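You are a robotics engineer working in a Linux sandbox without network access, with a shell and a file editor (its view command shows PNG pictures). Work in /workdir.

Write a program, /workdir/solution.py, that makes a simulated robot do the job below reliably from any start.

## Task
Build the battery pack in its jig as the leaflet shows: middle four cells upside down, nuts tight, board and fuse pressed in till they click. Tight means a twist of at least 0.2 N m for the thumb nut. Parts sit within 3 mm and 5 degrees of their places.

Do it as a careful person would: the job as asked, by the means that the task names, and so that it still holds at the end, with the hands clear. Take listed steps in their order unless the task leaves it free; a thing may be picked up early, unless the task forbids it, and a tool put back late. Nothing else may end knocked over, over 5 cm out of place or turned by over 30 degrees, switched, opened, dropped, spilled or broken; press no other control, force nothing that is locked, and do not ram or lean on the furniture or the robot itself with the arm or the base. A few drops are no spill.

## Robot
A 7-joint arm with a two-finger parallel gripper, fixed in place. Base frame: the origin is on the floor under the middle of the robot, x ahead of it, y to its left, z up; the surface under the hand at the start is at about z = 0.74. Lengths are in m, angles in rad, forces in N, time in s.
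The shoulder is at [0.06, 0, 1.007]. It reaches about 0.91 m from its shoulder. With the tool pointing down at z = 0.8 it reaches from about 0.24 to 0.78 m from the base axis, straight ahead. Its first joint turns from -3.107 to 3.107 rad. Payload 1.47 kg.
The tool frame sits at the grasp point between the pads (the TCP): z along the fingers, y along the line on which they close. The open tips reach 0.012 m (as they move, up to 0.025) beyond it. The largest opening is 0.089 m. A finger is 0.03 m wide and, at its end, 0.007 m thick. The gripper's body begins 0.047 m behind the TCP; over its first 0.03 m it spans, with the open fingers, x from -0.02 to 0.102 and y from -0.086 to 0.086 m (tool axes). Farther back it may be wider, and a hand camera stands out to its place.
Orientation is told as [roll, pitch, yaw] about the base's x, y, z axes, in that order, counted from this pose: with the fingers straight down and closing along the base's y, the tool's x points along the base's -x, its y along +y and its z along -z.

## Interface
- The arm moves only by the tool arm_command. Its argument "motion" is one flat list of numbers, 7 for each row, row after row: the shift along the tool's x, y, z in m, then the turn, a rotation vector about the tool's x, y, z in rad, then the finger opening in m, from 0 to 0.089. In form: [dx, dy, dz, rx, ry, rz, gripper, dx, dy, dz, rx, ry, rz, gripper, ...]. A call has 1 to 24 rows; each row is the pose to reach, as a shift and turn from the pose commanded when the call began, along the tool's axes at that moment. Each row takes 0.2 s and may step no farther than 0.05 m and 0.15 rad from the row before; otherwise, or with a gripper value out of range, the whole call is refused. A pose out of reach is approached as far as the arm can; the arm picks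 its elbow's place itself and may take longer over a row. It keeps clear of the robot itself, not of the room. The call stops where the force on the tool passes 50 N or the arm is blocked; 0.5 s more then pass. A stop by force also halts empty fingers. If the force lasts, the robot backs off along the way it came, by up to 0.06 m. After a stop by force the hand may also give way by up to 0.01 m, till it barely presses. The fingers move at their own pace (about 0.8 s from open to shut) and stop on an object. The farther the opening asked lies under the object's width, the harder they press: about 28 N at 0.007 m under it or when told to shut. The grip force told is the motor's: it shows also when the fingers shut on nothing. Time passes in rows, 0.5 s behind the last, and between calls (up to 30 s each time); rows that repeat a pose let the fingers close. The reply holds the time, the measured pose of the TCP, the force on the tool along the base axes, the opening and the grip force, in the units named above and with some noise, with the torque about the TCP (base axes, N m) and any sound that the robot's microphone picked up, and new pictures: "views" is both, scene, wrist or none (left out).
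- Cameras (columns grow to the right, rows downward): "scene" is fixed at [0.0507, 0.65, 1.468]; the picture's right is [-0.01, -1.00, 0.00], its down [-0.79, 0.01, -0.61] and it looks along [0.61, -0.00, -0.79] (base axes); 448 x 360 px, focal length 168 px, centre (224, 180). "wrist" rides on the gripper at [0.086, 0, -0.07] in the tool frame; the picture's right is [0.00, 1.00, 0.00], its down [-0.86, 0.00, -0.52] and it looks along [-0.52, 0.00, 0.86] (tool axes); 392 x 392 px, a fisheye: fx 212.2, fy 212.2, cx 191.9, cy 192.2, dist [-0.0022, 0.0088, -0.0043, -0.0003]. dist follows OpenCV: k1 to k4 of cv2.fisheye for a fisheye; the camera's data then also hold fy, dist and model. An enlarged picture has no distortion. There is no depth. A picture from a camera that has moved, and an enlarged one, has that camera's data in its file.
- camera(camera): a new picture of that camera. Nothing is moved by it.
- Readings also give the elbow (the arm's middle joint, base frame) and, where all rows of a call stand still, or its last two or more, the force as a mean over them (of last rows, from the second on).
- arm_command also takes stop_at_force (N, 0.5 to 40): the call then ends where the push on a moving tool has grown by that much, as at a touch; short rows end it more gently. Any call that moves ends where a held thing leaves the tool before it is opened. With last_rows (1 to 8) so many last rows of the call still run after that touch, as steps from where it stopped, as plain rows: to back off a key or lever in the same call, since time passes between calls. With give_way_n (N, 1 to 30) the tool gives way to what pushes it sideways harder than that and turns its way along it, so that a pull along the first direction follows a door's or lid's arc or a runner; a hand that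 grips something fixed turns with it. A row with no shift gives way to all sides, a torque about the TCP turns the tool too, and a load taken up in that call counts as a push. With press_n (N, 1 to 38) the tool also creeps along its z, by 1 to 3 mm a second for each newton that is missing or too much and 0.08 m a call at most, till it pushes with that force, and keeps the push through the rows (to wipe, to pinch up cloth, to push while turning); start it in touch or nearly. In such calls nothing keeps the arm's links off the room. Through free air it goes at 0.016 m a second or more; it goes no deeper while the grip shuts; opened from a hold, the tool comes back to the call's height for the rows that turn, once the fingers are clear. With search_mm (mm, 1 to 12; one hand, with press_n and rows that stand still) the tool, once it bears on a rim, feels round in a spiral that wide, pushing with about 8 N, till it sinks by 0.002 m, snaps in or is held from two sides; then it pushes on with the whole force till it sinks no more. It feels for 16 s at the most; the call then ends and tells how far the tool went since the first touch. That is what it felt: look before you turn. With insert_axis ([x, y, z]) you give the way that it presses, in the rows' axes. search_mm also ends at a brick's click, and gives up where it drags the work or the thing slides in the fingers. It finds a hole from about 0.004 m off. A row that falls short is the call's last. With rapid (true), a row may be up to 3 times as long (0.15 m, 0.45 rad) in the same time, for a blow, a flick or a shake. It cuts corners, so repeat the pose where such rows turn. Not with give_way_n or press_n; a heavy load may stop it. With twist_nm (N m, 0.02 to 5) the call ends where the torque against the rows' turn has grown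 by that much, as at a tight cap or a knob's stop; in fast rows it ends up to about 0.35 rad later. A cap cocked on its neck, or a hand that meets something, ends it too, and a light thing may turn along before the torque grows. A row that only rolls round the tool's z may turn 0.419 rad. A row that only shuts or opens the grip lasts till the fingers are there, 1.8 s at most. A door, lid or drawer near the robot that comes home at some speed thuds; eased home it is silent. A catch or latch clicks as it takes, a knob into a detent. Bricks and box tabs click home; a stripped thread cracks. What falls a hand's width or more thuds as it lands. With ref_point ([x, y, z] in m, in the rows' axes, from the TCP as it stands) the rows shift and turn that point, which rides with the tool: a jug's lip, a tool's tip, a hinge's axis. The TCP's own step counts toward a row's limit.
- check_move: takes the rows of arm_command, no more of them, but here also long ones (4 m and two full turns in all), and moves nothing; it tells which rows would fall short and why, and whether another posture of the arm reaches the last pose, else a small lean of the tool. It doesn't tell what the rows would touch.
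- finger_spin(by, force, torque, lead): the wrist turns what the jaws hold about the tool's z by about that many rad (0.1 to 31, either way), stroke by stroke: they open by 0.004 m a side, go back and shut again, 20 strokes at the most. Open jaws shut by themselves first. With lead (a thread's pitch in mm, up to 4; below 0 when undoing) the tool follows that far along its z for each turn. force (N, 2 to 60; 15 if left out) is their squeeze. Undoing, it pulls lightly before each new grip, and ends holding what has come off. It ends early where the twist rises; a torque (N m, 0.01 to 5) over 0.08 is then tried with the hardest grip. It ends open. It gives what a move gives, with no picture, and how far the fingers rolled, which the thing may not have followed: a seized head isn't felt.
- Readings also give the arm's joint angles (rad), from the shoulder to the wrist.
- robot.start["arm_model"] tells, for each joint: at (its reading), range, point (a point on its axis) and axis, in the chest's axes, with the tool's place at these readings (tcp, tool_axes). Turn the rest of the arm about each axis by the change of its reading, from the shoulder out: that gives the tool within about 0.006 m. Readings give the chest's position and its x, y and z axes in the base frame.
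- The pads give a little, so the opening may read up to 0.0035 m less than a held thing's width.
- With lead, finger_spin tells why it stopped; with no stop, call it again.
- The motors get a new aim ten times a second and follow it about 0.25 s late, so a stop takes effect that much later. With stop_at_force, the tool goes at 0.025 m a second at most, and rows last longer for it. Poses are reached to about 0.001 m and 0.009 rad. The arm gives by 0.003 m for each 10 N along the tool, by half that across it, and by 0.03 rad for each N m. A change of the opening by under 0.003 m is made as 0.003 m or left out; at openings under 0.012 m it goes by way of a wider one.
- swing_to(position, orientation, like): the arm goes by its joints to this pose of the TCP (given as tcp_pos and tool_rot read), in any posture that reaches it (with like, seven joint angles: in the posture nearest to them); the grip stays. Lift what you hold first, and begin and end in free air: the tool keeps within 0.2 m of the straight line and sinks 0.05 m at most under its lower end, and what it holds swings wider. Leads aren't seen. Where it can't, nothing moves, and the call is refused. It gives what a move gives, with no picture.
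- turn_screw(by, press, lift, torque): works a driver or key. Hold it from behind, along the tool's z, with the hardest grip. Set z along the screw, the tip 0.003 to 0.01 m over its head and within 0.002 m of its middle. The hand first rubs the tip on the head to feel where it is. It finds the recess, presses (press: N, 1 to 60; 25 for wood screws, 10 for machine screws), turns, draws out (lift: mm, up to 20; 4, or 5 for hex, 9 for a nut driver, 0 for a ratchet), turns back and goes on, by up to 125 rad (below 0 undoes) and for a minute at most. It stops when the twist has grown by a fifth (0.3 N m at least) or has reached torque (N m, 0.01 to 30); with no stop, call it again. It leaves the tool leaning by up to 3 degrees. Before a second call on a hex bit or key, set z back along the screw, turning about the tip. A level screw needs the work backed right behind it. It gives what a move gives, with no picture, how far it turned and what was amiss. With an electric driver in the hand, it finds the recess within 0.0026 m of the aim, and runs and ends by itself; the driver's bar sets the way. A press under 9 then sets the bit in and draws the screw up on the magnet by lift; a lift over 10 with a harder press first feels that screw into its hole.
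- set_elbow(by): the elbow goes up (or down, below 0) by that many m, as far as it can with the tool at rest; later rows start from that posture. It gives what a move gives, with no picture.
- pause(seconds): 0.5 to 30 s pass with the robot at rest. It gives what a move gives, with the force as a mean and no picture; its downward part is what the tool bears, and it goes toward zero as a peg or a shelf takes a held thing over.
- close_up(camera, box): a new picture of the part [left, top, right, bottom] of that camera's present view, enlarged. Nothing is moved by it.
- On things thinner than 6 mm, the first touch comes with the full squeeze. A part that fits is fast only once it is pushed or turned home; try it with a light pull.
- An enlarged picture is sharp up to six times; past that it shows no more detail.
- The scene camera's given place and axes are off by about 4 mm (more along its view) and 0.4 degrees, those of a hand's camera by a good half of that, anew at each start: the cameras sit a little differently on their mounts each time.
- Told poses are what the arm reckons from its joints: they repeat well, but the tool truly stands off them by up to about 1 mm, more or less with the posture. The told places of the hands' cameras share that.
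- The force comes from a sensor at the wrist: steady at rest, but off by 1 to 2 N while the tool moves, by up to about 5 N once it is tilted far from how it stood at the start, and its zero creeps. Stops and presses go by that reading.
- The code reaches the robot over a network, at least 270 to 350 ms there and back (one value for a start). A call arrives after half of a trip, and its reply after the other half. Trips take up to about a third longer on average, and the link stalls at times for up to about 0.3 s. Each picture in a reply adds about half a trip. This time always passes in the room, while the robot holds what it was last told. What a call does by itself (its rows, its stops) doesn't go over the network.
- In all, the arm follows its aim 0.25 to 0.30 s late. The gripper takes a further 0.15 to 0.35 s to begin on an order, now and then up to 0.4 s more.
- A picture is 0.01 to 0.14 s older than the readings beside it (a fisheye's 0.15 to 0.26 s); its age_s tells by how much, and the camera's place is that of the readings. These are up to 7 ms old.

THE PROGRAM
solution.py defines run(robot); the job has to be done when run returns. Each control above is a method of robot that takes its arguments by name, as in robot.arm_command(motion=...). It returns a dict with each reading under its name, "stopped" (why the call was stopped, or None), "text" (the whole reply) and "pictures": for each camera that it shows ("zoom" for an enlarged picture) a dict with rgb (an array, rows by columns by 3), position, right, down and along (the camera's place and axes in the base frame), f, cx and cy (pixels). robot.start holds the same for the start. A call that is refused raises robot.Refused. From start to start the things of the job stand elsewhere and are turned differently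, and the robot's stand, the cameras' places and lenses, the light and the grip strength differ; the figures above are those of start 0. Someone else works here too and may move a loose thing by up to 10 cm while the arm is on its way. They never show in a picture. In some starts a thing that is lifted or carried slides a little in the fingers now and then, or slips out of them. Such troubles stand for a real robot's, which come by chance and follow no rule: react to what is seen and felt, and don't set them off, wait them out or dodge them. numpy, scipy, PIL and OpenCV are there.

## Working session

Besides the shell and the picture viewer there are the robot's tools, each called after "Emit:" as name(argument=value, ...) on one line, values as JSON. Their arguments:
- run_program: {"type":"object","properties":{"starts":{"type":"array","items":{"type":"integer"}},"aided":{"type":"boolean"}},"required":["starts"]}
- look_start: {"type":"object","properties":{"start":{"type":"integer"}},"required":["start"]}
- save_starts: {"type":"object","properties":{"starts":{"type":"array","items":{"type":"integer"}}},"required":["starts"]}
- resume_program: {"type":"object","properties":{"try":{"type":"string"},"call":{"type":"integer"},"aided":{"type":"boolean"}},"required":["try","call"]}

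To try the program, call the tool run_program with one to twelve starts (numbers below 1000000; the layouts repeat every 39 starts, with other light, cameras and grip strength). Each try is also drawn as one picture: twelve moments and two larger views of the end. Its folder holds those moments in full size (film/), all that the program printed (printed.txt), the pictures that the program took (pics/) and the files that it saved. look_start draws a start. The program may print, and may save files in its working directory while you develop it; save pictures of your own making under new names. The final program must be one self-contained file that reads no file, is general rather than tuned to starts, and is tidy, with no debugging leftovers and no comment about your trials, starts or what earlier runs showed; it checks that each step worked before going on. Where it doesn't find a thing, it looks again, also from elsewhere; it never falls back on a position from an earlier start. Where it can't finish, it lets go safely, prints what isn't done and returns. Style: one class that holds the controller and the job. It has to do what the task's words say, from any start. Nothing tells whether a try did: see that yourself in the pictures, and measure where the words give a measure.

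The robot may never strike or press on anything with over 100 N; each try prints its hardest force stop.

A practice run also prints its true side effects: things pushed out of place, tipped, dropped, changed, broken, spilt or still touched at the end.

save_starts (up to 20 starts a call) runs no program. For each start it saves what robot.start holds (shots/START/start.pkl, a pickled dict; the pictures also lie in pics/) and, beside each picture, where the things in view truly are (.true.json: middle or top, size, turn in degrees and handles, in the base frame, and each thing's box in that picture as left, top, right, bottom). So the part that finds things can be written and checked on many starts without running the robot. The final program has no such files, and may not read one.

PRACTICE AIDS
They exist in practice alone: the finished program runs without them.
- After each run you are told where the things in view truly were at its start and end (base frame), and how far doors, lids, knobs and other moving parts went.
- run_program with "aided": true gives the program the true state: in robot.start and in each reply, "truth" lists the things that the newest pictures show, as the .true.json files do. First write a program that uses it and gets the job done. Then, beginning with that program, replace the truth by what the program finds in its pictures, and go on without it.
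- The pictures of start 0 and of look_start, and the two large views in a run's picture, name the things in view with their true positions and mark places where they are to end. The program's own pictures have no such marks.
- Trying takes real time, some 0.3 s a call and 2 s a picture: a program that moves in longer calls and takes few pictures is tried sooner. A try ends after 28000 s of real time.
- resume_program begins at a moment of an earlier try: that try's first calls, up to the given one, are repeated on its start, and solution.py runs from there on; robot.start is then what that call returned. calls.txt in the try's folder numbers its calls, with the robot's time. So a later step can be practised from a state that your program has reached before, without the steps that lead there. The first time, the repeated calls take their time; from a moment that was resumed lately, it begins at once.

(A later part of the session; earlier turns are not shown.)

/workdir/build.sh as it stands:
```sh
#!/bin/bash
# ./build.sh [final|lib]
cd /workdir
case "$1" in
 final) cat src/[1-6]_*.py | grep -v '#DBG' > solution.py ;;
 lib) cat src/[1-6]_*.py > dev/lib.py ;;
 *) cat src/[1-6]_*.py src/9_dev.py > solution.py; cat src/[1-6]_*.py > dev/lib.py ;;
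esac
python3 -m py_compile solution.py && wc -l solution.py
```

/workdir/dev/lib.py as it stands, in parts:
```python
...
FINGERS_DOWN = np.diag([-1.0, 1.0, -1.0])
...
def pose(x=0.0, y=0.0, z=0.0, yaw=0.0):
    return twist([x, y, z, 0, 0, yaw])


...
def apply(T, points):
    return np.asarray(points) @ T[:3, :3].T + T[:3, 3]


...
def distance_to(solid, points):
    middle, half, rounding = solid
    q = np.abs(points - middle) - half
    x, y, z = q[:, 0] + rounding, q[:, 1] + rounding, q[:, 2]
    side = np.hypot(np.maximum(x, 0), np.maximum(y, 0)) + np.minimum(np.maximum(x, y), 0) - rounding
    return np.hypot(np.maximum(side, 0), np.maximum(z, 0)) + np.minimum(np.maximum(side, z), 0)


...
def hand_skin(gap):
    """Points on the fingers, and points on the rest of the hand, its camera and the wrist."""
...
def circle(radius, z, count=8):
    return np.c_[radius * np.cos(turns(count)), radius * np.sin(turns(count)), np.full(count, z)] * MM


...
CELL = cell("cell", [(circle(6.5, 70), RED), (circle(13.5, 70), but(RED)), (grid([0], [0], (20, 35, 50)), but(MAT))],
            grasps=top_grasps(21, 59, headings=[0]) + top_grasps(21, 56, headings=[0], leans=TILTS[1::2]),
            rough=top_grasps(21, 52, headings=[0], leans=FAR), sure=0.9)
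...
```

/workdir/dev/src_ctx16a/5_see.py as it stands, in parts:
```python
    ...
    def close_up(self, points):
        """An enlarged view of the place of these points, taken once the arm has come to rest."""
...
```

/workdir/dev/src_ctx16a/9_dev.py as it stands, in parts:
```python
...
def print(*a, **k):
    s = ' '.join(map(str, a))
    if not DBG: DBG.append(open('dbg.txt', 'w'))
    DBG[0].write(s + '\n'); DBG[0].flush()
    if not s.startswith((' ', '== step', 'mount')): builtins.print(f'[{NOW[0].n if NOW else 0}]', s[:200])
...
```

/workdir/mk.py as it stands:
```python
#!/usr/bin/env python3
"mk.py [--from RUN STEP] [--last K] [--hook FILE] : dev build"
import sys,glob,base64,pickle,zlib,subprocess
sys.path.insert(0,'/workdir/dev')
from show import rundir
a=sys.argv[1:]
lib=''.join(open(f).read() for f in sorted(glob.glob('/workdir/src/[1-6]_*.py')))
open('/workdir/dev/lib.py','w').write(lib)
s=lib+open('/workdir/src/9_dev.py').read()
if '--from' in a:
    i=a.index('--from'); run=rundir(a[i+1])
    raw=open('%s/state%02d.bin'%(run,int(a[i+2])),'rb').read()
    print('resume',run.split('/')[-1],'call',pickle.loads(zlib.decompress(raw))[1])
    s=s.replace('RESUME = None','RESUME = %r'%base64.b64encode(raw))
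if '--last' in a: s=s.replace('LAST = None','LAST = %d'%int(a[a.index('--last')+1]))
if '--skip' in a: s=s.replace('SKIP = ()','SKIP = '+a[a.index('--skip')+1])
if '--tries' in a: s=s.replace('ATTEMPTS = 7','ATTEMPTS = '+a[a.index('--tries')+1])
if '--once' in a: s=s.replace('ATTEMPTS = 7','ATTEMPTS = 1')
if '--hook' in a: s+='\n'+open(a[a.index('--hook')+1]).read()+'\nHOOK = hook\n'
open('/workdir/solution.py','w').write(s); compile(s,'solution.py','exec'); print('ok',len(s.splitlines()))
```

```bash
cd /workdir && sed -n 172,242p src/1_geom.py; sed -n 200,308p src/2_parts.py; cat dev/show.py | sed -n 1,60p; ./ov.py 67.230 4 0.42 p137 p142 p144 p149 p151 p156 p158 p164 p167 p169 p176 p181
```

```text
        grasps.append(SimpleNamespace(tool=frame @ pose(*shift) @ tool, width=width * MM))
    return grasps


def slant_grasp(width, tilt, height, depth, frame=np.eye(4)):
    """A grasp by one corner of the fingers, which allows a quarter turn between lying and standing.

    With the part LYING, the tool has this tilt, and the corner is its lowest point: at this height
    on the part's z axis and by depth below it (mm).
    """
    tool = tool_pose(0, 0, 0, np.pi if tilt > 0 else 0, tilt)
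    corner = apply(tool, [-np.sign(tilt) * 0.015, 0, tip_of(width * MM)])
    shift = np.array([height, 0, -depth]) * MM - corner
    return SimpleNamespace(tool=frame @ inv(LYING) @ pose(*shift) @ tool, width=width * MM)


def fingertips_at(point, heading, tilt=0):
    """The tool's pose at which the shut fingers' lowest edge is at this point."""
    tool = tool_pose(0, 0, 0, heading, tilt)
    return pose(*point - apply(tool, [-np.sign(tilt) * 0.015, 0, tip_of(0)])) @ tool


LYING = pitch(90)


# ---------------------------------------------------------------- the arm

def arm_of(start):
    """The arm's joints and its tool, in the base frame, at the readings of the arm's model."""
    model, chest, tool = start["arm_model"], pose(*start["chest position"]), np.eye(4)
    chest[:3, :3] = Rotation.from_matrix(np.transpose(start["chest axes"])).as_matrix()
    tool[:3, :3], tool[:3, 3] = Rotation.from_matrix(np.transpose(model["tool_axes"])).as_matrix(), model["tcp"]
    return SimpleNamespace(at=np.array(model["at"]), range=np.array(model["range"]), tool=chest @ tool,
                           points=apply(chest, model["point"]), axes=model["axis"] @ chest[:3, :3].T)


def forward(arm, joints):
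    """The tool's pose at these joint angles, and a point and the direction of each joint's axis."""
    T, points, axes = np.eye(4), [], []
    for point, axis, angle in zip(arm.points, arm.axes, joints - arm.at):
        points.append(apply(T, point))
        axes.append(T[:3, :3] @ axis)
        step = twist([0, 0, 0, *axis * angle])
        step[:3, 3] = point - step[:3, :3] @ point
        T = T @ step
    return T @ arm.tool, np.array(points), np.array(axes)


def posture(arm, tool):
    """Joint angles for a pose: elbow up, well within their ranges and clear of the robot's mast; else None."""
    wrist = apply(tool, [0, 0, -0.25]) - arm.points[1]
    if norm(wrist) > 0.74 or norm(wrist[:2]) < 0.2:
        return None
    azimuth = np.arctan2(wrist[1], wrist[0])
    joints = np.array([azimuth, 0.1, 0, 1.9, 0, 1.1, wrap(azimuth - heading_of(tool))])
    for round_ in range(40):
        reached, points, axes = forward(arm, joints)
        error = np.r_[tool[:3, 3] - reached[:3, 3], 0.3 * untwist(tool @ inv(reached))[3:]]
        J = np.r_[np.cross(axes, reached[:3, 3] - points).T, 0.3 * axes.T]
        solve = J.T @ inv(J @ J.T + 1e-4 * np.eye(6))
        ease = -joints * [0, 0, 0.5, 0, 0.1, 0, 0] * (round_ < 25)
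        step = solve @ (error - J @ ease) + ease
        joints += step * min(1, 0.4 / (np.abs(step).max() + 1e-9))
        joints[6] = wrap(joints[6])
        if np.abs(step).max() < 0.003:
            break
    within = (joints > arm.range[:, 0] + 0.15).all() and (joints < arm.range[:, 1] - 0.15).all()
    elbow_up = abs(joints[2]) < 0.6 and joints[3] > STRAIGHT_ELBOW + 0.25
    links = np.vstack([np.linspace(points[3], points[5], 8), np.linspace(points[6], tool[:3, 3], 5)])
    clear = norm(links[:, :2] - MAST, axis=1).min() > 0.11
    return joints if norm(error) < MM and within and elbow_up and clear else None
                + top_grasps(16, 4, leans=product((0, 15, -15, 30), (8, -8, 15, -15)), frame=CROSSWISE))


def cell(name, marks, **more):
    return part(name, cell_edges, [box(-10.5, 10.5, -10.5, 10.5, 0, 70, 10.5)], marks, 0, **more)


def tipped_nut(rest, grasps):
    """A nut that doesn't stand on its hub. Its grasps serve to turn it over by a quarter."""
    return part(NUT.name, nut_edges, NUT.solids, NUT.marks, 0, rest, grasps,
                top_grasps(26, 2, leans=TILTS + FAR, frame=inv(rest)))


TILTS = [(tilt, 0) for tilt in (0, 10, -10, 20, -20, 30)]
FAR = [(38, 0), (46, 0), (54, 0)]
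ROLLS = [(tilt, roll) for roll in (4, -4, 8, -8) for tilt in (0, 12, -12, 24)]
CROSSWISE = pose(yaw=np.pi / 2)
UPSIDE_DOWN = pose(z=0.07, yaw=np.pi) @ pitch(180)
CELL_LYING = pose(z=0.0105) @ LYING @ pose(z=-0.035)
FUSE_LYING = pose(z=0.0022) @ pitch(87.5) @ pose(z=-0.012)
ON_EDGE = pose(z=0.013) @ pitch(-90) @ pose(z=-0.0095)
ON_HEAD = pose(z=0.015, yaw=np.pi) @ pitch(180)
BAND = grid([-9], (-5.5, -2, 2, 5.5), (3, 6.5))
PLUS_END = [slant_grasp(21, tilt, 61, 7) for tilt in (60, 50, 65)]
TO_LAY = [slant_grasp(21, 45, 64, 7)]
TO_TIP = [top_grasps(56, 1.5, (0, 20, -20), [heading], [(50, 0)]) for heading in (0, np.pi)]
TO_TOPPLE = top_grasps(84, -6, headings=[0], frame=CROSSWISE)  # as much room as the hand sweeps to topple the fuse
MINUS_END = [slant_grasp(21, tilt, 61, 7, UPSIDE_DOWN) for tilt in (60, 50, 65)]

LEAFLET = part("leaflet", leaflet_edges,
               [box(-218, 218, 0.53 * z - 1, 160, z, z + np.clip(z, 7.5, 30))
                for z in (0, 7.5, 15, *range(30, 270, 30))],
               [(grid(np.linspace(-190, 190, 9), [4], [8]), GREY),
                (np.vstack([grid((-207, 207), [0.53 * z], [z]) for z in (15, 35, 55, 75)]), GREY),
                (grid(np.linspace(-200, 200, 11), [-14], [0]), MAT),
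                (np.vstack([grid((-230, 230), [0.53 * z - 4], [z]) for z in (5, 20, 35)]), MAT)])
JIG = part("jig", jig_edges,
           [box(-140, 140, -40, 40, -8, 5), box(-120, 120, -37, 37, 0, 12), box(-112, 112, -28, 28, 0, 26),
            *[box(x - 6, x + 6, -6, 6, 0, 63, 6) for x in STUDS],
            *[box(x - 3, x + 3, -3, 3, 0, 93, 3) for x in STUDS]],
           [(grid([107.5], (-20, -14, 14, 20), [26]), RED),
            (grid((-104, -84, 84), (-20, -14, 14, 20), [26]), DARK),
            (grid((-132, 132), (-14, -7, 7, 14), [0]), GREY | YELLOW),
            (grid((-90, -45, 0, 45, 90), (-56, 56), [5]), but(DARK))], rest=pose(z=0.008), sure=0.6)
TRAY = part("tray", lambda eye: [outline((-87, -66, 0), (87, 66, 21), eye, BRIGHTER, (20, 16, 0))],
            [box(-87, 87, -66, 66, 0, 21)],
            [(border(82, 61, 21, 7, 4), GREY | TEAL | RED), (grid((-42, 0, 42), (-21, 21), [21]), but(MAT)),
             (grid((-98, 98), (-40, -20, 0, 20, 40), [10]), but(GREY)),
             (grid((-60, -30, 0, 30, 60), (-77, 77), [10]), but(GREY))], 2, sure=0.7)
REST = part("lid rest", lambda eye: [outline((-90, -20, -18), (150, 20, 0), eye, BRIGHTER, (24, 6, 0))],
            [box(-90, 150, -20, 20, -18, 0), box(115, 150, -20, 20, 0, 8)],
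            [(grid(np.linspace(-84, 144, 12), (-14, 0, 14), [0]), GREY),
             (grid(np.linspace(-80, 140, 8), (-26, 26), [-5]), but(GREY)),
             (grid((-98, 158), (-10, 0, 10), [-5]), but(GREY))], rest=pose(z=0.018))
CELL = cell("cell", [(circle(6.5, 70), RED), (circle(13.5, 70), but(RED)), (grid([0], [0], (20, 35, 50)), but(MAT))],
            grasps=top_grasps(21, 59, headings=[0]) + top_grasps(21, 56, headings=[0], leans=TILTS[1::2]),
            rough=top_grasps(21, 52, headings=[0], leans=FAR), sure=0.9)
LYING_CELL = cell("lying cell", [(grid([-9], (-5, 0, 5), (63, 59, 13)), TEAL), (BAND, DARK),
                                 (grid([-10], [0], np.linspace(20, 52, 5)), TEAL | DARK | GREY),
                                 (np.vstack([grid([0], (-15, 15), (6, 20, 35, 50, 64)), grid([0], (-4, 4), (-9, 79))]),
                                  but(TEAL))],
                  rest=CELL_LYING, grasps=PLUS_END + MINUS_END,
                  rough=top_grasps(21, 3, (0, 20, -20), leans=TILTS + ROLLS + FAR, frame=inv(CELL_LYING))
                  + top_grasps(70, 3, (0, 7, -7, 12, -12), leans=TILTS + FAR, frame=inv(CELL_LYING) @ CROSSWISE))
UPPER = part("upper cell holder", upper_edges,
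             [box(-112, 112, -28, 28, 0, 9.2), *[box(-112, 112, y, y + 3, 0, 14) for y in (-28, 25)],
              *[box(*ends, -28, 28, 0, 14) for ends in ((-112, -75), (23.8, 26.2), (75, 112))]],
             [(grid([107.5], (-20, -10, 0, 10, 20), [14]), RED),
              (grid((-106, -85, 85), (-21, -12, 12, 21), [14]), GREY),
              (grid((-50, -25, 0, 50), [0], [9]), GREY), (border(121, 37, 7, 8, 2), but(GREY))],
             grasps=top_grasps(56, 2, (0, 20, -20, 40, -40), leans=TILTS[:3] + ROLLS),
             rough=top_grasps(56, 2, (60, -60, 85, -85), leans=TILTS + ROLLS))
LID = part("clamp lid", lid_edges, [box(-112, 112, -28, 28, 0, 5)],
           [(grid([108], (-20, -10, 0, 10, 20), [5]), RED | ORANGE),
            (grid(np.linspace(-106, 96, 8), (-21, 21), [5]), YELLOW), (border(119, 35, 3, 8, 2), but(YELLOW))],
           grasps=top_grasps(56, -3, (0, 20, -20, 40, -40)) + top_grasps(56, 0.8, (0, 20, -20))
           + top_grasps(56, -6, (0, 30, -30), leans=TILTS[1:3] + ROLLS),
           rough=top_grasps(56, 0.8, (50, -50, 80, -80), leans=TILTS + ROLLS))
BOARD = part("circuit board", board_edges,
             [box(-52, 52, -22, 22, 0, 5.6), box(-23, 1, -13.1, 13.1, 0, 18.8), box(11, 21, -12, 12, 0, 14.8)],
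             [(np.vstack([grid((-47, -36, 36, 47), (-17, 17), [5.6]), grid((-48, 48), (-10, 10), [5.6])]), BLUE),
              (grid((-19, -11, -3), (-9, 0, 9), [17]), GREY), (grid([16], (-8, -3, 3, 8), [14.8]), DARK),
              (border(57, 27, 4, 6, 2), but(BLUE))],
             grasps=top_grasps(26.2, 8, [-11], leans=TILTS),
             rough=top_grasps(26.2, 7.5, [-11], leans=FAR + ROLLS)
             + [grasp for along, heading in ((-10, 0), (10, np.pi))
                for grasp in top_grasps(44, 7.5, [along], [heading], FAR[1:], pose(-0.001) @ CROSSWISE)])
LONG_STRIP, SHORT_STRIP = strip("long copper strip", 48.2), strip("short copper strip", 23.2)
NUT = part("thumb nut", nut_edges, [box(-13, 13, -13, 13, 0, 15, 13)],
           [(np.vstack([circle(8.5, 15, 10), circle(4, 15)]), YELLOW), (circle(17, 15, 12), but(YELLOW))], 0,
           grasps=top_grasps(26, 4, headings=[0]), rough=top_grasps(26, 2, headings=[0], leans=TILTS[1:] + FAR),
           sure=0.85)
NUT_ON_EDGE = tipped_nut(ON_EDGE, [slant_grasp(26, 66, 0.5, -1.5, LYING), slant_grasp(26, 62, 2.5, -1.5, LYING)])
NUT_ON_HEAD = tipped_nut(ON_HEAD, [slant_grasp(26, 66, 0, -1, ON_HEAD @ LYING)])
FUSE = part("fuse", fuse_edges, [box(-2.8, 2.8, -9.6, 9.6, 6.5, 19), box(-0.4, 0.4, -7.3, 7.3, 0, 6.5)],
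            [(grid([-2], (-6.5, 0, 6.5), (9, 12.5, 16.5)), ORANGE), (grid([0], (-4.6, 4.6), (1.8, 3.6)), GREY),
             (grid([0], (-14, 14), (9, 12.5, 16)), but(ORANGE | RED)),
             (grid([0], (-5, 5), (1.5, 24)), but(ORANGE | RED))],
            2, FUSE_LYING, [slant_grasp(19, tilt, 15.3, 1.6) for tilt in (62, 57)],
            top_grasps(19, 0.8, (1, 9, -7), leans=TILTS[:1], frame=inv(FUSE_LYING))
            + top_grasps(19, 0.8, [1], leans=TILTS[1:] + FAR, frame=inv(FUSE_LYING), deep=4), sure=0.9)
PACK = part("finished pack", None, [box(-112, 112, -28, 28, 0, 98)], [])
SOCKET = part("fuse socket", socket_edges, [box(-5, 5, -12, 12, -2.7, 6.5)], [])
FUSE_BODY = np.array([2.4, 9.3, 6.2]) * MM
TUMBLED = part("tumbled fuse", lambda eye: [np.zeros((0, 12))], [box(-8, 8, -8, 8, -6, 6, 8)],
               [(circle(2.5, 0, 6), ORANGE), (circle(18, 0, 16), but(ORANGE | RED))], 1, pose(z=0.009), sure=0.95)

# Things are sought in this order: what may hide or carry another comes first.
SOUGHT = [LEAFLET, JIG, TRAY, CELL, UPPER, LID, REST, BOARD, LYING_CELL, LONG_STRIP, SHORT_STRIP, NUT, FUSE, TUMBLED]
import sys,pickle,cv2,numpy as np
def grid(ims,out,cols,scale=1.0,labels=None):
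    ims=[cv2.resize(np.ascontiguousarray(i[...,::-1]) if i.ndim==3 else cv2.cvtColor(i,cv2.COLOR_GRAY2BGR),None,fx=scale,fy=scale,interpolation=cv2.INTER_CUBIC if scale>1 else cv2.INTER_AREA) for i in ims]
    H=max(i.shape[0] for i in ims);W=max(i.shape[1] for i in ims)
    M=np.zeros(((len(ims)+cols-1)//cols*H,cols*W,3),np.uint8)
    for k,i in enumerate(ims):
        if labels: cv2.putText(i,str(labels[k]),(3,14),0,0.5,(255,0,255),1)
        M[k//cols*H:k//cols*H+i.shape[0],k%cols*W:k%cols*W+i.shape[1]]=i
    cv2.imwrite(out,M)
if __name__=='__main__':
    L=pickle.load(open(sys.argv[1]+'/log.pkl','rb'))
    sel=sys.argv[4:]
    idx=[i for i,e in enumerate(L) if e['tag'] in sel or str(i) in sel or sel==['all']]
    grid([L[i]['pic']['rgb'] for i in idx],'/workdir/pics/a.png',int(sys.argv[2]),float(sys.argv[3]),[f"{i} {L[i]['tag']}" for i in idx])
import json,glob
def load(f):
    d=json.load(open(f[:-4]+'.json')); d={k:(np.array(v) if isinstance(v,list) else v) for k,v in d.items()}
    d['rgb']=cv2.imread(f)[...,::-1].copy(); return d
def loadrun(run): return [load(f) for f in sorted(glob.glob(run+'/pics/*.png'))]

def pic_of(run):
    "call number -> picture file"
    fs=sorted([f for f in glob.glob(run+'/pics/*.png') if 'scene' not in f],key=lambda f:int(f.split('/')[-1].split('_')[0]))
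    import os
    if not os.path.exists(run+'/log.txt'): ns=[int(l.split()[0]) for l in open(run+'/calls.txt') if l.split()[-1] in('camera','close_up')]
    else: ns=[int(l.split()[0]) for l in open(run+'/log.txt') if l[0]!='#' and l.split()[1] in('camera','close_up') and "'scene'" not in l]
    d=dict(zip(ns[::-1],fs[::-1])); d.setdefault(0,fs[0]); return d


def rundir(n):
    "8 or '8.1' -> run folder"
    a=str(n).split('.')
    return sorted(glob.glob('/workdir/runs/%03d_start%s'%(int(a[0]),a[1] if len(a)>1 else '*')))[0]
```

View /workdir/pics/a.png

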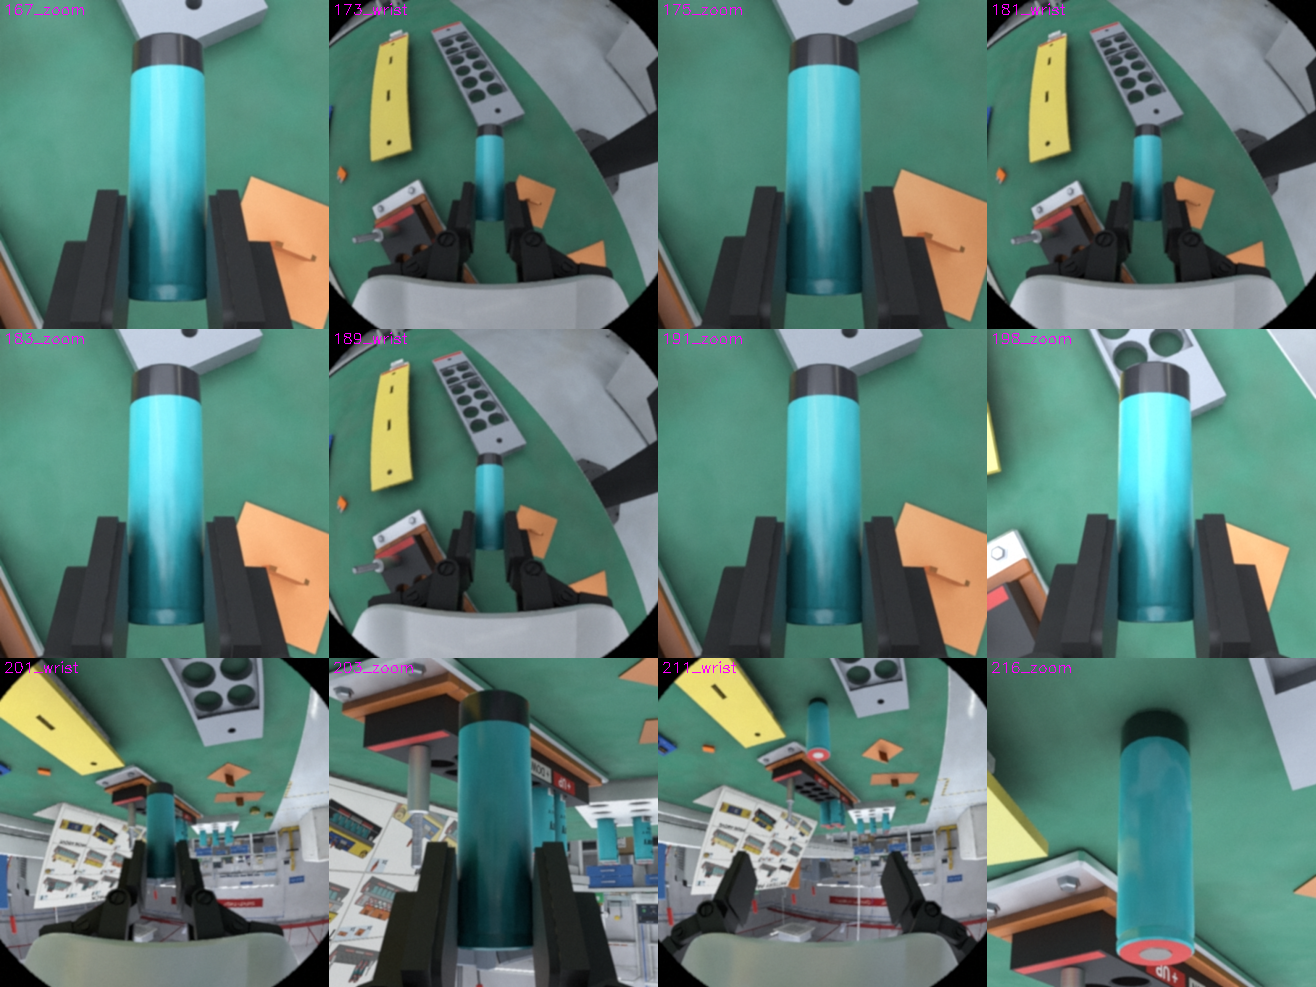

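```bash
cd /workdir && ./mk.py --tries 3
```

```text
ok 2446
```

Emit:
run_program(starts=[230,225], aided=true)

```text
start 230: the program ran to its end; ended at 1494 s after 659 calls; force stops 0; side effects: none; picture: runs/068_start230/film.png
truly, at the start (base frame, m): round cell middle [0.259, 0.633, 0.779], turned -127.0 degrees; round cell middle [0.282, 0.597, 0.779], turned -80.0 degrees; round cell middle [0.305, 0.562, 0.779], turned -33.0 degrees; round cell middle [0.328, 0.527, 0.779], turned -126.0 degrees; round cell middle [0.295, 0.655, 0.779], turned -79.0 degrees; round cell middle [0.317, 0.62, 0.779], turned -32.0 degrees; round cell middle [0.34, 0.585, 0.779], turned -125.0 degrees; round cell middle [0.363, 0.55, 0.779], turned -78.0 degrees; round cell middle [0.33, 0.678, 0.779], turned -31.0 degrees; round cell middle [0.353, 0.643, 0.779], turned -124.0 degrees; round cell middle [0.375, 0.608, 0.779], turned -77.0 degrees; round cell middle [0.398, 0.572, 0.779], turned -30.0 degrees; upper cell holder middle [0.604, 0.152, 0.747], turned -50.0 degrees; long copper strip middle [0.403, 0.39, 0.75], turned 26.0 degrees; short copper strip middle [0.48, 0.318, 0.75], turned -7.0 degrees; clamp lid middle [0.704, 0.215, 0.76], turned -60.0 degrees
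truly, at the end (base frame, m): upper cell holder middle [0.538, 0.452, 0.819], turned -45.0 degrees; long copper strip middle [0.519, 0.471, 0.834], turned -45.0 degrees; short copper strip middle [0.573, 0.417, 0.834], turned 135.0 degrees; clamp lid middle [0.538, 0.453, 0.829], turned -45.0 degrees; thumb nut middle [0.47, 0.521, 0.839], turned 31.0 degrees; thumb nut middle [0.605, 0.384, 0.839], turned -129.0 degrees; fused circuit board middle [0.547, 0.444, 0.841], turned -45.0 degrees; flat fuse middle [0.558, 0.432, 0.849], turned -45.0 degrees; lower cell holder middle [0.538, 0.453, 0.794], turned -45.0 degrees; lid rest middle [0.719, 0.189, 0.749], turned -60.0 degrees; leaflet middle [0.67, 0.716, 0.873], turned -46.0 degrees; twelve-well cell stand middle [0.329, 0.603, 0.751], turned -57.0 degrees
[654] == end call 654 t 1492.9 cpu 72

start 225: the program ran to its end; ended at 1527 s after 654 calls; force stops 0; side effects: none; picture: runs/068_start225/film.png
truly, at the start (base frame, m): round cell middle [0.17, 0.64, 0.779], turned -149.0 degrees; round cell middle [0.178, 0.599, 0.779], turned -102.0 degrees; round cell middle [0.186, 0.557, 0.779], turned -55.0 degrees; round cell middle [0.194, 0.516, 0.779], turned -148.0 degrees; round cell middle [0.211, 0.648, 0.779], turned -101.0 degrees; round cell middle [0.219, 0.607, 0.779], turned -54.0 degrees; round cell middle [0.227, 0.565, 0.779], turned -147.0 degrees; round cell middle [0.235, 0.524, 0.779], turned -100.0 degrees; round cell middle [0.252, 0.656, 0.779], turned -53.0 degrees; round cell middle [0.26, 0.615, 0.779], turned -146.0 degrees; round cell middle [0.268, 0.573, 0.779], turned -99.0 degrees; round cell middle [0.276, 0.532, 0.779], turned -52.0 degrees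; upper cell holder middle [0.538, 0.03, 0.747], turned -51.0 degrees; long copper strip middle [0.25, 0.311, 0.75], turned 105.0 degrees; short copper strip middle [0.605, 0.235, 0.75], turned 23.0 degrees; clamp lid middle [0.603, 0.108, 0.76], turned -43.0 degrees
truly, at the end (base frame, m): upper cell holder middle [0.432, 0.347, 0.819], turned -45.0 degrees; long copper strip middle [0.414, 0.365, 0.834], turned -45.0 degrees; short copper strip middle [0.467, 0.311, 0.834], turned -45.0 degrees; clamp lid middle [0.432, 0.346, 0.829], turned -45.0 degrees; thumb nut middle [0.364, 0.414, 0.839], turned 32.0 degrees; thumb nut middle [0.5, 0.278, 0.839], turned -120.0 degrees; fused circuit board middle [0.441, 0.338, 0.841], turned -45.0 degrees; flat fuse middle [0.452, 0.326, 0.849], turned -45.0 degrees; lower cell holder middle [0.432, 0.346, 0.794], turned -45.0 degrees; leaflet middle [0.633, 0.478, 0.873], turned -53.0 degrees; lid rest middle [0.625, 0.088, 0.749], turned -43.0 degrees; twelve-well cell stand middle [0.223, 0.586, 0.751], turned -79.0 degrees
[654] == end call 654 t 1526.6 cpu 62
```

```bash
cd /workdir; grep -n "== step" runs/068_start230/dbg.txt | head -8; sed -n '/^123 /,/^150 /p' runs/068_start230/log.txt | cut -c1-330; for f in 165_wrist 167_zoom 173_wrist 181_wrist 189_wrist 201_wrist 249_wrist 261_wrist; do echo $f; cat runs/067_start230/pics/$f.json | cut -c1-170; echo; done
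```

```text
1:== step 0 finding the jig and the parts call 0 t 0 cpu 1
4:== step 1 cell 1 call 34 t 58.9 cpu 13
6:== step 2 cell 2 call 57 t 102.0 cpu 14
8:== step 3 cell 3 call 79 t 139.0 cpu 16
10:== step 4 cell 4 call 100 t 174.8 cpu 17
12:== step 5 cell 5 call 121 t 210.5 cpu 19
15:== step 6 cell 6 call 165 t 300.9 cpu 26
18:== step 7 cell 7 call 209 t 389.0 cpu 33
123 arm_command {'rows': 2, 'last': [0.0245, 0.0, 0.0245, 0.0, 0.0, 0.0, 0.05]} -> {'t': 215.0, 'tcp_pos': [0.3523, 0.5656, 0.8748], 'tool_rot': [0.002, -0.784, 2.097], 'contact_force': [0.3, -0.4, -0.1], 'finger_gap': 0.0496, 'gripper_force': 0.0, 'joint angles': [0.798, 0.529, 0.134, 1.765, 0.997, 0.806, 1.243]}
124 camera {'camera': 'wrist'} -> {'taken': ''}
125 pause {'seconds': 0.5} -> {'t': 217.2, 'tcp_pos': [0.3522, 0.5655, 0.8749], 'tool_rot': [0.002, -0.782, 2.098], 'contact_force': [0.3, -0.3, -0.1], 'mean force': [0.2, -0.3, -0.23], 'finger_gap': 0.0496, 'gripper_force': 0.1, 'joint angles': [0.799, 0.527, 0.133, 1.765, 0.995, 0.805, 1.243]}
126 close_up {'camera': 'wrist', 'box': [131, 65, 250, 184]} -> {'2.77 times; it has an f, cx and cy of its own': ''}
127 arm_command {'rows': 1, 'last': [-0.0013, 0.0007, 0.0016, 0.0001, 0.0, 0.0002, 0.034]} -> {'t': 219.5, 'tcp_pos': [0.3507, 0.5672, 0.875], 'tool_rot': [0.002, -0.782, 2.089], 'contact_force': [0.3, 0.0, -0.1], 'finger_gap': 0.0336, 'gripper_force': 0.1, 'joint angles': [0.803, 0.527, 0.134, 1.768, 1.0, 0.794, 1.248]}
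128 arm_command {'stop_at_force': 6, 'rows': 21, 'last': [0.0424, -0.0, 0.0424, 0.0, -0.0, 0.0, 0.034]} -> {'t': 224.5, 'tcp_pos': [0.3505, 0.5678, 0.8148], 'tool_rot': [0.002, -0.782, 2.089], 'contact_force': [0.3, -0.2, -0.2], 'finger_gap': 0.0336, 'gripper_force': 0.1, 'joint angles': [0.812, 0.641, 0.136, 1.758, 1.08, 0.731,
129 arm_command {'rows': 1, 'last': [0.0, -0.0, 0.0, 0.0, -0.0, 0.0, 0.009]} -> {'t': 226.0, 'tcp_pos': [0.3503, 0.5678, 0.815], 'tool_rot': [0.002, -0.782, 2.089], 'contact_force': [0.1, -0.1, -0.2], 'mean force': [0.16, -0.12, -0.26], 'finger_gap': 0.0209, 'gripper_force': 28.1, 'joint angles': [0.813, 0.641, 0.136, 1.759, 1.0
130 arm_command {'rows': 4, 'last': [-0.0177, 0.0, -0.0177, 0.0, -0.0, 0.0, 0.009]} -> {'t': 227.6, 'tcp_pos': [0.3503, 0.5676, 0.8403], 'tool_rot': [0.002, -0.782, 2.091], 'contact_force': [0.1, 0.0, -1.0], 'finger_gap': 0.0209, 'gripper_force': 27.9, 'joint angles': [0.815, 0.588, 0.127, 1.766, 1.051, 0.759, 1.176]}
131 arm_command {'rows': 4, 'last': [-0.075, 0.0, -0.075, 0.0, -0.0, 0.0, 0.009]} -> {'t': 229.2, 'tcp_pos': [0.3506, 0.5672, 0.946], 'tool_rot': [0.004, -0.78, 2.089], 'contact_force': [0.0, 0.0, -1.4], 'finger_gap': 0.0209, 'gripper_force': 27.9, 'joint angles': [0.82, 0.415, 0.098, 1.737, 0.925, 0.895, 1.386]}
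132 swing_to {'position': [0.502, 0.275, 0.906], 'orientation': [0.0, 0.789, 1.047], 'like': [0.711, 0.98, -0.038, 0.806, -0.264, 2.091, 2.729]} -> {'t': 237.1, 'tcp_pos': [0.5019, 0.2753, 0.9072], 'tool_rot': [-0.002, 0.786, 1.047], 'contact_force': [0.7, -0.2, 0.0], 'finger_gap': 0.0209, 'gripper_force': 27.7, 'joint angles': 
133 arm_command {'rows': 3, 'last': [-0.0532, -0.0, 0.0529, 0.0, 0.0, 0.0, 0.009]} -> {'t': 238.5, 'tcp_pos': [0.5023, 0.2755, 0.8318], 'tool_rot': [-0.002, 0.786, 1.047], 'contact_force': [1.1, 0.4, -0.9], 'finger_gap': 0.0209, 'gripper_force': 28.1, 'joint angles': [0.717, 1.021, -0.058, 0.942, -0.23, 1.915, 2.768]}
134 camera {'camera': 'wrist'} -> {'taken': ''}
135 pause {'seconds': 0.5} -> {'t': 240.7, 'tcp_pos': [0.5021, 0.2753, 0.8313], 'tool_rot': [0.0, 0.787, 1.047], 'contact_force': [1.1, 0.1, -1.0], 'mean force': [0.92, 0.14, -0.9], 'finger_gap': 0.0209, 'gripper_force': 27.6, 'joint angles': [0.717, 1.025, -0.058, 0.939, -0.23, 1.918, 2.768]}
136 close_up {'camera': 'wrist', 'box': [122, 136, 259, 273]} -> {'2.62 times; it has an f, cx and cy of its own': ''}
137 arm_command {'rows': 2, 'last': [-0.0217, 0.0002, 0.0214, 0.0, -0.001, 0.0, 0.009]} -> {'t': 242.5, 'tcp_pos': [0.5019, 0.275, 0.8005], 'tool_rot': [0.0, 0.789, 1.047], 'contact_force': [0.6, 0.5, -0.7], 'finger_gap': 0.0209, 'gripper_force': 28.2, 'joint angles': [0.717, 1.063, -0.059, 0.96, -0.223, 1.862, 2.78]}
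138 arm_command {'stop_at_force': 3, 'rows': 17, 'last': [-0.0234, 0.0, 0.0233, -0.0, -0.0, -0.0, 0.009]} -> {'stopped': "stopped in row 17: the force on the tool changed by as much as was asked; the commanded pose now lies on the row's line, as far along as the tool got", 't': 246.8, 'tcp_pos': [0.5028, 0.2758, 0.7706], 'tool_r
139 arm_command {'rows': 1, 'last': [-0.0, 0.0, -0.0, 0.0, 0.0, 0.0, 0.031]} -> {'t': 248.3, 'tcp_pos': [0.5023, 0.2751, 0.7705], 'tool_rot': [0.0, 0.789, 1.047], 'contact_force': [1.0, 0.6, 0.0], 'mean force': [1.02, 0.36, 0.05], 'finger_gap': 0.0307, 'gripper_force': 0.0, 'joint angles': [0.716, 1.112, -0.063, 0.956, -0.216, 1
140 arm_command {'rows': 3, 'last': [0.0142, 0.0, -0.0141, 0.0, 0.0, 0.0, 0.031]} -> {'t': 249.7, 'tcp_pos': [0.5013, 0.2756, 0.7913], 'tool_rot': [0.0, 0.787, 1.047], 'contact_force': [1.3, -0.2, -0.4], 'finger_gap': 0.0307, 'gripper_force': 0.1, 'joint angles': [0.721, 1.075, -0.066, 0.965, -0.216, 1.843, 2.784]}
141 arm_command {'rows': 1, 'last': [-0.0, 0.0, -0.0, 0.0, 0.0, 0.0, 0.05]} -> {'t': 251.4, 'tcp_pos': [0.5013, 0.2755, 0.7911], 'tool_rot': [0.0, 0.789, 1.047], 'contact_force': [1.1, 0.1, -0.3], 'mean force': [1.18, 0.09, -0.24], 'finger_gap': 0.0496, 'gripper_force': 0.2, 'joint angles': [0.721, 1.075, -0.066, 0.963, -0.216, 
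142 arm_command {'rows': 4, 'last': [0.0785, 0.0, -0.078, 0.0, 0.0, 0.0, 0.05]} -> {'t': 253.0, 'tcp_pos': [0.5014, 0.2756, 0.901], 'tool_rot': [0.002, 0.787, 1.049], 'contact_force': [1.0, 0.0, -0.1], 'finger_gap': 0.0496, 'gripper_force': 0.1, 'joint angles': [0.737, 0.974, -0.094, 0.834, -0.225, 2.066, 2.716]}
143 swing_to {'position': [0.464, 0.209, 0.899], 'orientation': [0.0, 1.047, -2.094], 'like': [0.282, -0.127, -0.015, 2.639, 1.892, 0.696, -2.441]} -> {'t': 259.9, 'tcp_pos': [0.4641, 0.2088, 0.8994], 'tool_rot': [0.005, 1.049, -2.091], 'contact_force': [0.8, -0.7, -0.2], 'finger_gap': 0.0496, 'gripper_force': 0.0, 'joint angles
144 arm_command {'rows': 3, 'last': [-0.0609, -0.0, 0.0352, 0.0, 0.0, -0.0, 0.05]} -> {'t': 261.5, 'tcp_pos': [0.4636, 0.2091, 0.8286], 'tool_rot': [0.007, 1.051, -2.089], 'contact_force': [0.7, -0.1, -0.4], 'finger_gap': 0.0496, 'gripper_force': 0.0, 'joint angles': [0.274, 0.108, -0.037, 2.613, 2.073, 0.799, -2.719]}
145 camera {'camera': 'wrist'} -> {'taken': ''}
146 pause {'seconds': 0.5} -> {'t': 263.8, 'tcp_pos': [0.4634, 0.2092, 0.8286], 'tool_rot': [0.007, 1.049, -2.089], 'contact_force': [0.6, -0.1, -0.5], 'mean force': [0.58, -0.13, -0.32], 'finger_gap': 0.0496, 'gripper_force': 0.1, 'joint angles': [0.274, 0.108, -0.035, 2.613, 2.073, 0.798, -2.717]}
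147 close_up {'camera': 'wrist', 'box': [148, 187, 248, 287]} -> {'3.58 times; it has an f, cx and cy of its own': ''}
148 arm_command {'rows': 1, 'last': [-0.0005, 0.0063, 0.0003, 0.0183, -0.0002, -0.0105, 0.034]} -> {'t': 265.9, 'tcp_pos': [0.4691, 0.206, 0.8283], 'tool_rot': [0.007, 1.049, -2.072], 'contact_force': [0.5, -0.2, -0.3], 'finger_gap': 0.0336, 'gripper_force': 0.0, 'joint angles': [0.264, 0.126, -0.045, 2.592, 2.028, 0.812, -2.702
149 arm_command {'stop_at_force': 6, 'rows': 21, 'last': [-0.052, 0.0, 0.03, -0.0, 0.0, 0.0, 0.034]} -> {'t': 271.0, 'tcp_pos': [0.4695, 0.2063, 0.7684], 'tool_rot': [0.007, 1.049, -2.072], 'contact_force': [0.7, -0.2, -0.6], 'finger_gap': 0.0336, 'gripper_force': 0.1, 'joint angles': [0.251, 0.342, -0.054, 2.538, 2.131, 0.906, 
150 arm_command {'rows': 1, 'last': [-0.0, 0.0, 0.0, -0.0, 0.0, 0.0, 0.009]} -> {'t': 272.6, 'tcp_pos': [0.4694, 0.2063, 0.7685], 'tool_rot': [0.007, 1.049, -2.072], 'contact_force': [0.5, -0.1, -0.4], 'mean force': [0.7, -0.1, -0.3], 'finger_gap': 0.0203, 'gripper_force': 27.7, 'joint angles': [0.251, 0.342, -0.054, 2.538, 2.13
165_wrist
{"position": [0.5258, 0.3319, 0.9427], "right": [-0.9661, -0.2579, -0.0026], "down": [-0.2499, 0.9383, -0.239], "along": [0.0641, -0.2303, -0.971], "f": 212.2, "cx": 191.

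167_zoom
{"position": [0.5257, 0.3319, 0.9428], "right": [-0.9661, -0.2579, -0.0027], "down": [-0.2498, 0.9383, -0.2391], "along": [0.0642, -0.2303, -0.971], "f": 566.4, "cx": 200

173_wrist
{"position": [0.525, 0.3314, 0.9413], "right": [-0.9663, -0.2577, 0.0023], "down": [-0.2513, 0.94, -0.2307], "along": [0.0573, -0.2235, -0.973], "f": 212.2, "cx": 191.9, 

181_wrist
{"position": [0.5242, 0.3302, 0.9413], "right": [-0.9662, -0.2578, -0.0072], "down": [-0.2492, 0.9405, -0.2313], "along": [0.0664, -0.2217, -0.9728], "f": 212.2, "cx": 19

189_wrist
{"position": [0.5266, 0.3318, 0.9403], "right": [-0.9657, -0.2598, 0.0022], "down": [-0.253, 0.938, -0.2372], "along": [0.0595, -0.2296, -0.9715], "f": 212.2, "cx": 191.9

201_wrist
{"position": [0.6296, 0.1344, 0.859], "right": [-0.9666, -0.2566, 0.0032], "down": [-0.0562, 0.2236, 0.973], "along": [-0.2504, 0.9403, -0.2305], "f": 212.2, "cx": 191.9,

249_wrist
{"position": [0.5243, 0.3332, 0.9423], "right": [-0.9682, -0.2503, 0.0043], "down": [-0.2437, 0.9386, -0.2441], "along": [0.0571, -0.2374, -0.9697], "f": 212.2, "cx": 191

261_wrist
{"position": [0.6296, 0.1326, 0.861], "right": [-0.9671, -0.2546, 0.0008], "down": [-0.0612, 0.2358, 0.9699], "along": [-0.2472, 0.9379, -0.2436], "f": 212.2, "cx": 191.9
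```

```bash
cd /workdir && cat > solution.py <<'EOF'
import numpy as np
def run(robot):
    s = robot.start
    print({k: v for k, v in s.items() if k in ('tcp_pos', 'tool_rot', 'contact_force', 'joint angles', 'elbow', 'finger_gap')})
    d = np.array([-0.0234, 0, 0.0233]) / 17
    rows = [[*(d * k), 0, 0, 0, 0.009] for k in range(1, 18)]
    r = robot.arm_command(motion=np.ravel(rows).tolist(), stop_at_force=3, views='both')
    print(r['text'][:900])
    r = robot.pause(seconds=1)
    print(r['text'][:500])
    r = robot.close_up(camera='scene', box=[200, 60, 340, 200])
EOF
```

```text
(no output)
```

Emit:
resume_program(try="067_start230", call=138)

```text
start 230: the program ran to its end; ended at 252 s after 3 calls; force stops 0; side effects: cp cell7 is still touched; cp cell11 is still touched; picture: runs/069_start230/film.png
truly, at the start (base frame, m): round cell middle [0.259, 0.633, 0.779], turned -127.0 degrees; round cell middle [0.282, 0.597, 0.779], turned -80.0 degrees; round cell middle [0.305, 0.562, 0.779], turned -33.0 degrees; round cell middle [0.328, 0.527, 0.779], turned -126.0 degrees; round cell middle [0.295, 0.655, 0.779], turned -79.0 degrees; round cell middle [0.317, 0.62, 0.779], turned -32.0 degrees; round cell middle [0.34, 0.585, 0.779], turned -125.0 degrees; round cell middle [0.363, 0.55, 0.779], turned -78.0 degrees; round cell middle [0.33, 0.678, 0.779], turned -31.0 degrees; round cell middle [0.353, 0.643, 0.779], turned -124.0 degrees; round cell middle [0.375, 0.608, 0.779], turned -77.0 degrees; round cell middle [0.398, 0.572, 0.779], turned -30.0 degrees; upper cell holder middle [0.604, 0.152, 0.747], turned -50.0 degrees; long copper strip middle [0.403, 0.39, 0.75], turned 26.0 degrees; short copper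 strip middle [0.48, 0.318, 0.75], turned -7.0 degrees; clamp lid middle [0.704, 0.215, 0.76], turned -60.0 degrees
truly, at the end (base frame, m): round cell middle [0.259, 0.633, 0.779], turned -127.0 degrees; round cell middle [0.282, 0.597, 0.779], turned -80.0 degrees; round cell middle [0.305, 0.562, 0.779], turned -33.0 degrees; round cell middle [0.295, 0.655, 0.779], turned -79.0 degrees; round cell middle [0.317, 0.62, 0.779], turned -32.0 degrees; round cell middle [0.531, 0.309, 0.761], turned -165.0 degrees; round cell middle [0.33, 0.678, 0.779], turned -31.0 degrees; round cell middle [0.353, 0.643, 0.779], turned -124.0 degrees; upper cell holder middle [0.604, 0.152, 0.747], turned -50.0 degrees; long copper strip middle [0.403, 0.39, 0.75], turned 26.0 degrees; short copper strip middle [0.48, 0.318, 0.75], turned -7.0 degrees; clamp lid middle [0.704, 0.215, 0.76], turned -60.0 degrees; thumb nut middle [0.236, 0.459, 0.747], turned -44.0 degrees; thumb nut middle [0.318, 0.434, 0.747], turned -44.0 degrees; fused circuit board middle [0.837, 0.314, 0.749], turned 117.0 degrees; flat fuse middle [0.74, 0.361, 0.742], turned 73.0 degrees
{'tcp_pos': [0.5224, 0.3428, 0.801], 'tool_rot': [0.003, 0.775, 1.834], 'contact_force': [1.2, 0.1, -0.8], 'finger_gap': 0.0209, 'joint angles': [0.929, 0.927, -0.079, 1.234, -0.552, 1.494, 2.367], 'elbow': [0.2221, 0.2098, 1.1409]}
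t: 249.0
tcp_pos: [0.5232, 0.3426, 0.7812]
tool_rot: [0.003, 0.773, 1.834]
contact_force: [1.4, 0.0, -0.3]
ft_torque: [0.06, 0.14, -0.16]
finger_gap: 0.0209
gripper_force: 27.8
joint angles: [0.927, 0.962, -0.08, 1.23, -0.55, 1.466, 2.379]
elbow: [0.2261, 0.214, 1.1322]
joints allow a turn about the tool's z of: [1.222, -5.585]
chest position: [-0.0, -0.0001, 1.0071]
chest axes: [[1.0, 0.0, 0.0], [0.0, 1.0, 0.0], [0.0, 0.0, 1.0]]
stopped in row 12: the force on the tool changed by as much as was asked; the commanded pose now lies on the row's line, as far along as the tool got
t: 251.2
tcp_pos: [0.5226, 0.3433, 0.7812]
tool_rot: [0.003, 0.771, 1.834]
contact_force: [1.5, 0.1, 0.1]
mean force: [1.49, 0.1, -0.09]
ft_torque: [0.11, 0.15, -0.17]
finger_gap: 0.0209
gripper_force: 27.2
joint angles: [0.927, 0.962, -0.079, 1.23, -0.548, 1.466, 2.381]
elbow: [0.225, 0.2141, 1.132]
chest position: [-0.0, -0.0001, 1.0071]
chest axes: [[1.0, 0.0, 0.0], [0.0, 1.0, 0.0], [0.0, 0.0, 1.0]]
```

View /workdir/runs/069_start230/film.png

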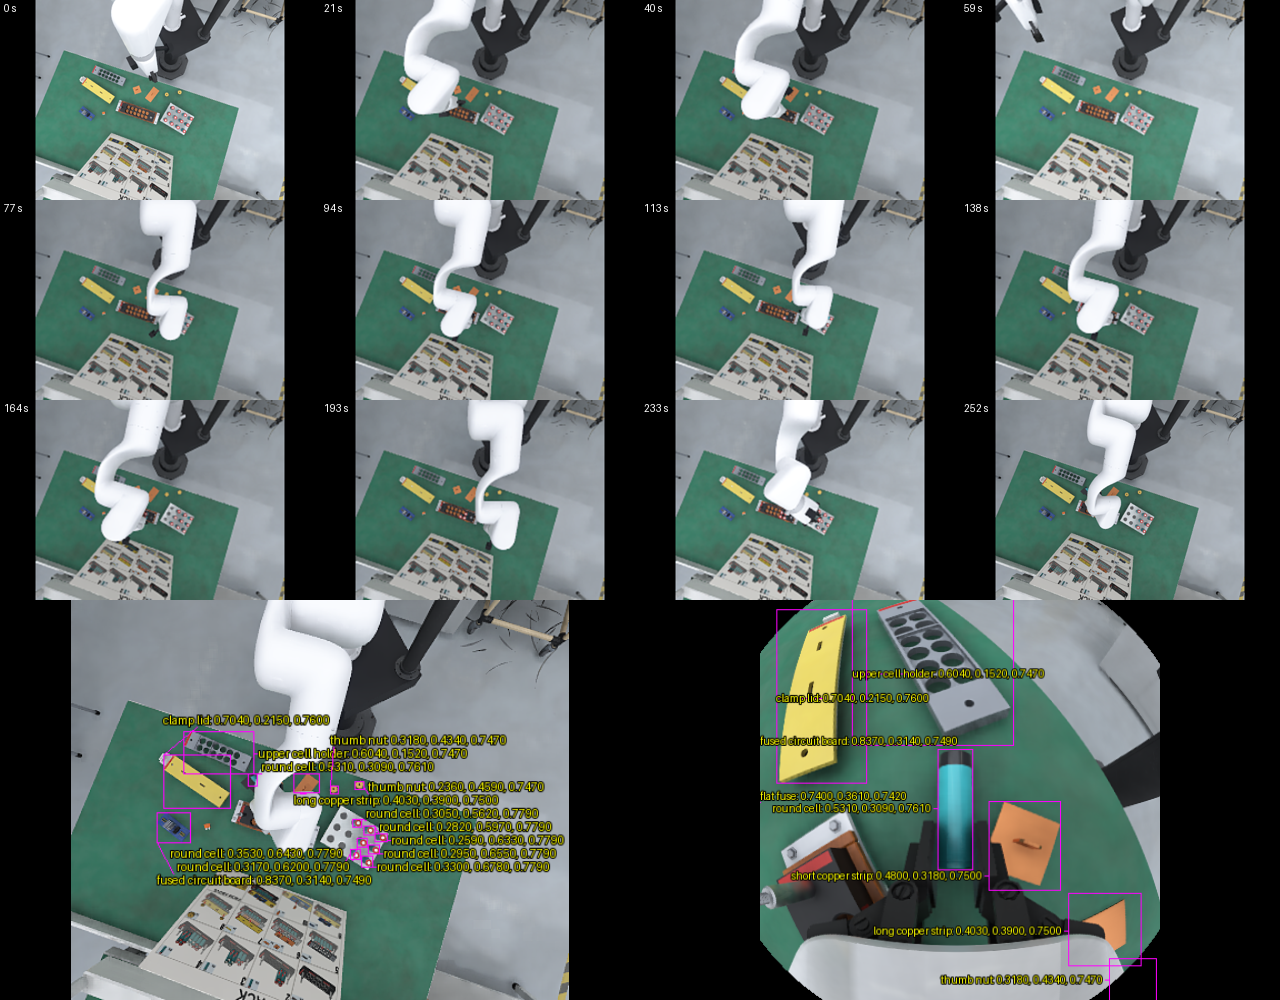

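```bash
cd /workdir && ls runs/069_start230/film runs/069_start230/pics; grep -l "stopped in row" runs/06[0-8]_*/dbg.txt | wc -l; ls dev | tr '\n' ' '
```

```text
runs/069_start230/film:
00_0s.png
01_21s.png
02_40s.png
03_59s.png
04_77s.png
05_94s.png
06_113s.png
07_138s.png
08_164s.png
09_193s.png
10_233s.png
11_252s.png

runs/069_start230/pics:
171_scene.json
171_scene.png
171_wrist.json
171_wrist.png
173_zoom.json
173_zoom.png
15
a.txt b.txt base.py bt.py c1.py c2.py c3.py c4.py cal0.pkl e.py e1.py e2.py e3.py ed.py far.py final_12b.py final_15a.py final_16a.py fz.py h1.py h10.py h11.py h12.py h13.py h14.py h2.py h3.py h4.py h5.py h6.py h7.py h8.py h9.py h_drop.py h_fallback.py last.py lay.py lib.py meas.py nuts.py off.py plist.py reach.py scene_plan.py shares.py show.py slips.py slow.py sock.py src_ctx10a src_ctx11a src_ctx12a src_ctx12b src_ctx13a src_ctx14a src_ctx15a src_ctx15b src_ctx16a src_ctx7 src_ctx8a src_ctx9a t.py t1.py t10.py t11.py t12.py t13.py t14.py t15.py t16.py t17.py t18.py t19.py t2.py t20.py t21.py t22.py t23.py t24.py t25.py t3.py t4.py t5.py t6.py t7.py t8.py t9.py t_bench.py t_bench2.py t_hold.py t_hold2.py t_lid.py t_lid2.py t_lid3.py t_minus.py t_sits2.py t_spots.py t_spots2.py t_spots3.py t_stray.py t_strip.py t_swing.py t_tip.py t_topple.py t_where.py tr.py truth.py v0.py 
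```

```bash
cd /workdir && ./build.sh lib >/dev/null; cd dev && cat > t_body.py <<'EOF'
from lib import *
np.set_printoptions(suppress=True,precision=4)
T=pose(0.5226,0.3433,0.7812); T[:3,:3]=Rotation.from_euler('xyz',[0.003,0.772,1.834]).as_matrix()@FINGERS_DOWN
for c in [(0.503,0.470),(0.485,0.488),(0.52,0.489),(0.503,0.506)]:
    C=pose(*c,0.754)
    rim=apply(C,circle(10.5,70,36)); loc=apply(inv(T),rim)
    k=loc[:,0].argmax(); print(c,'nearest in tool',loc[k]*1000, 'y range',loc[:,1].min()*1000,loc[:,1].max()*1000)
    pts=apply(T,np.vstack(hand_skin(0.021)))
    print('  room',distance_to(CELL.solids[0],apply(inv(C),pts)).min(), 'at goal', distance_to(CELL.solids[0],apply(inv(C),pts-[0,0,0.009])).min())
EOF
python3 t_body.py; cd ..; python3 - <<'EOF'
import cv2
a=cv2.imread('/workdir/runs/069_start230/pics/173_zoom.png'); b=cv2.imread('/workdir/runs/069_start230/pics/171_scene.png')
print(a.shape,b.shape)
import numpy as np
a=cv2.resize(a,(720,720)); b=cv2.resize(b,(896,720))
cv2.imwrite('/workdir/pics/a.png',np.hstack([a,b]))
EOF
```

```text
(0.503, 0.47) nearest in tool [ -53.9584  -14.6028 -112.3093] y range -24.141094879836732 -3.219799504158405
  room 0.016555478836574395 at goal 0.012227282537018989
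(0.485, 0.488) nearest in tool [ -69.7671   -1.8597 -127.6618] y range -11.398028626029678 9.52326674964854
  room 0.03231444648142632 at goal 0.026775573996156633
(0.52, 0.489) nearest in tool [ -63.9343  -35.9314 -122.0853] y range -45.46973606266758 -24.54844068698947
  room 0.026376760321149207 at goal 0.02009881399651572
(0.503, 0.506) nearest in tool [ -78.8647  -23.8963 -136.5849] y range -33.434617934072094 -12.513322558393881
  room 0.04102990186337704 at goal 0.034653127897574125
(360, 448, 3) (360, 448, 3)
```

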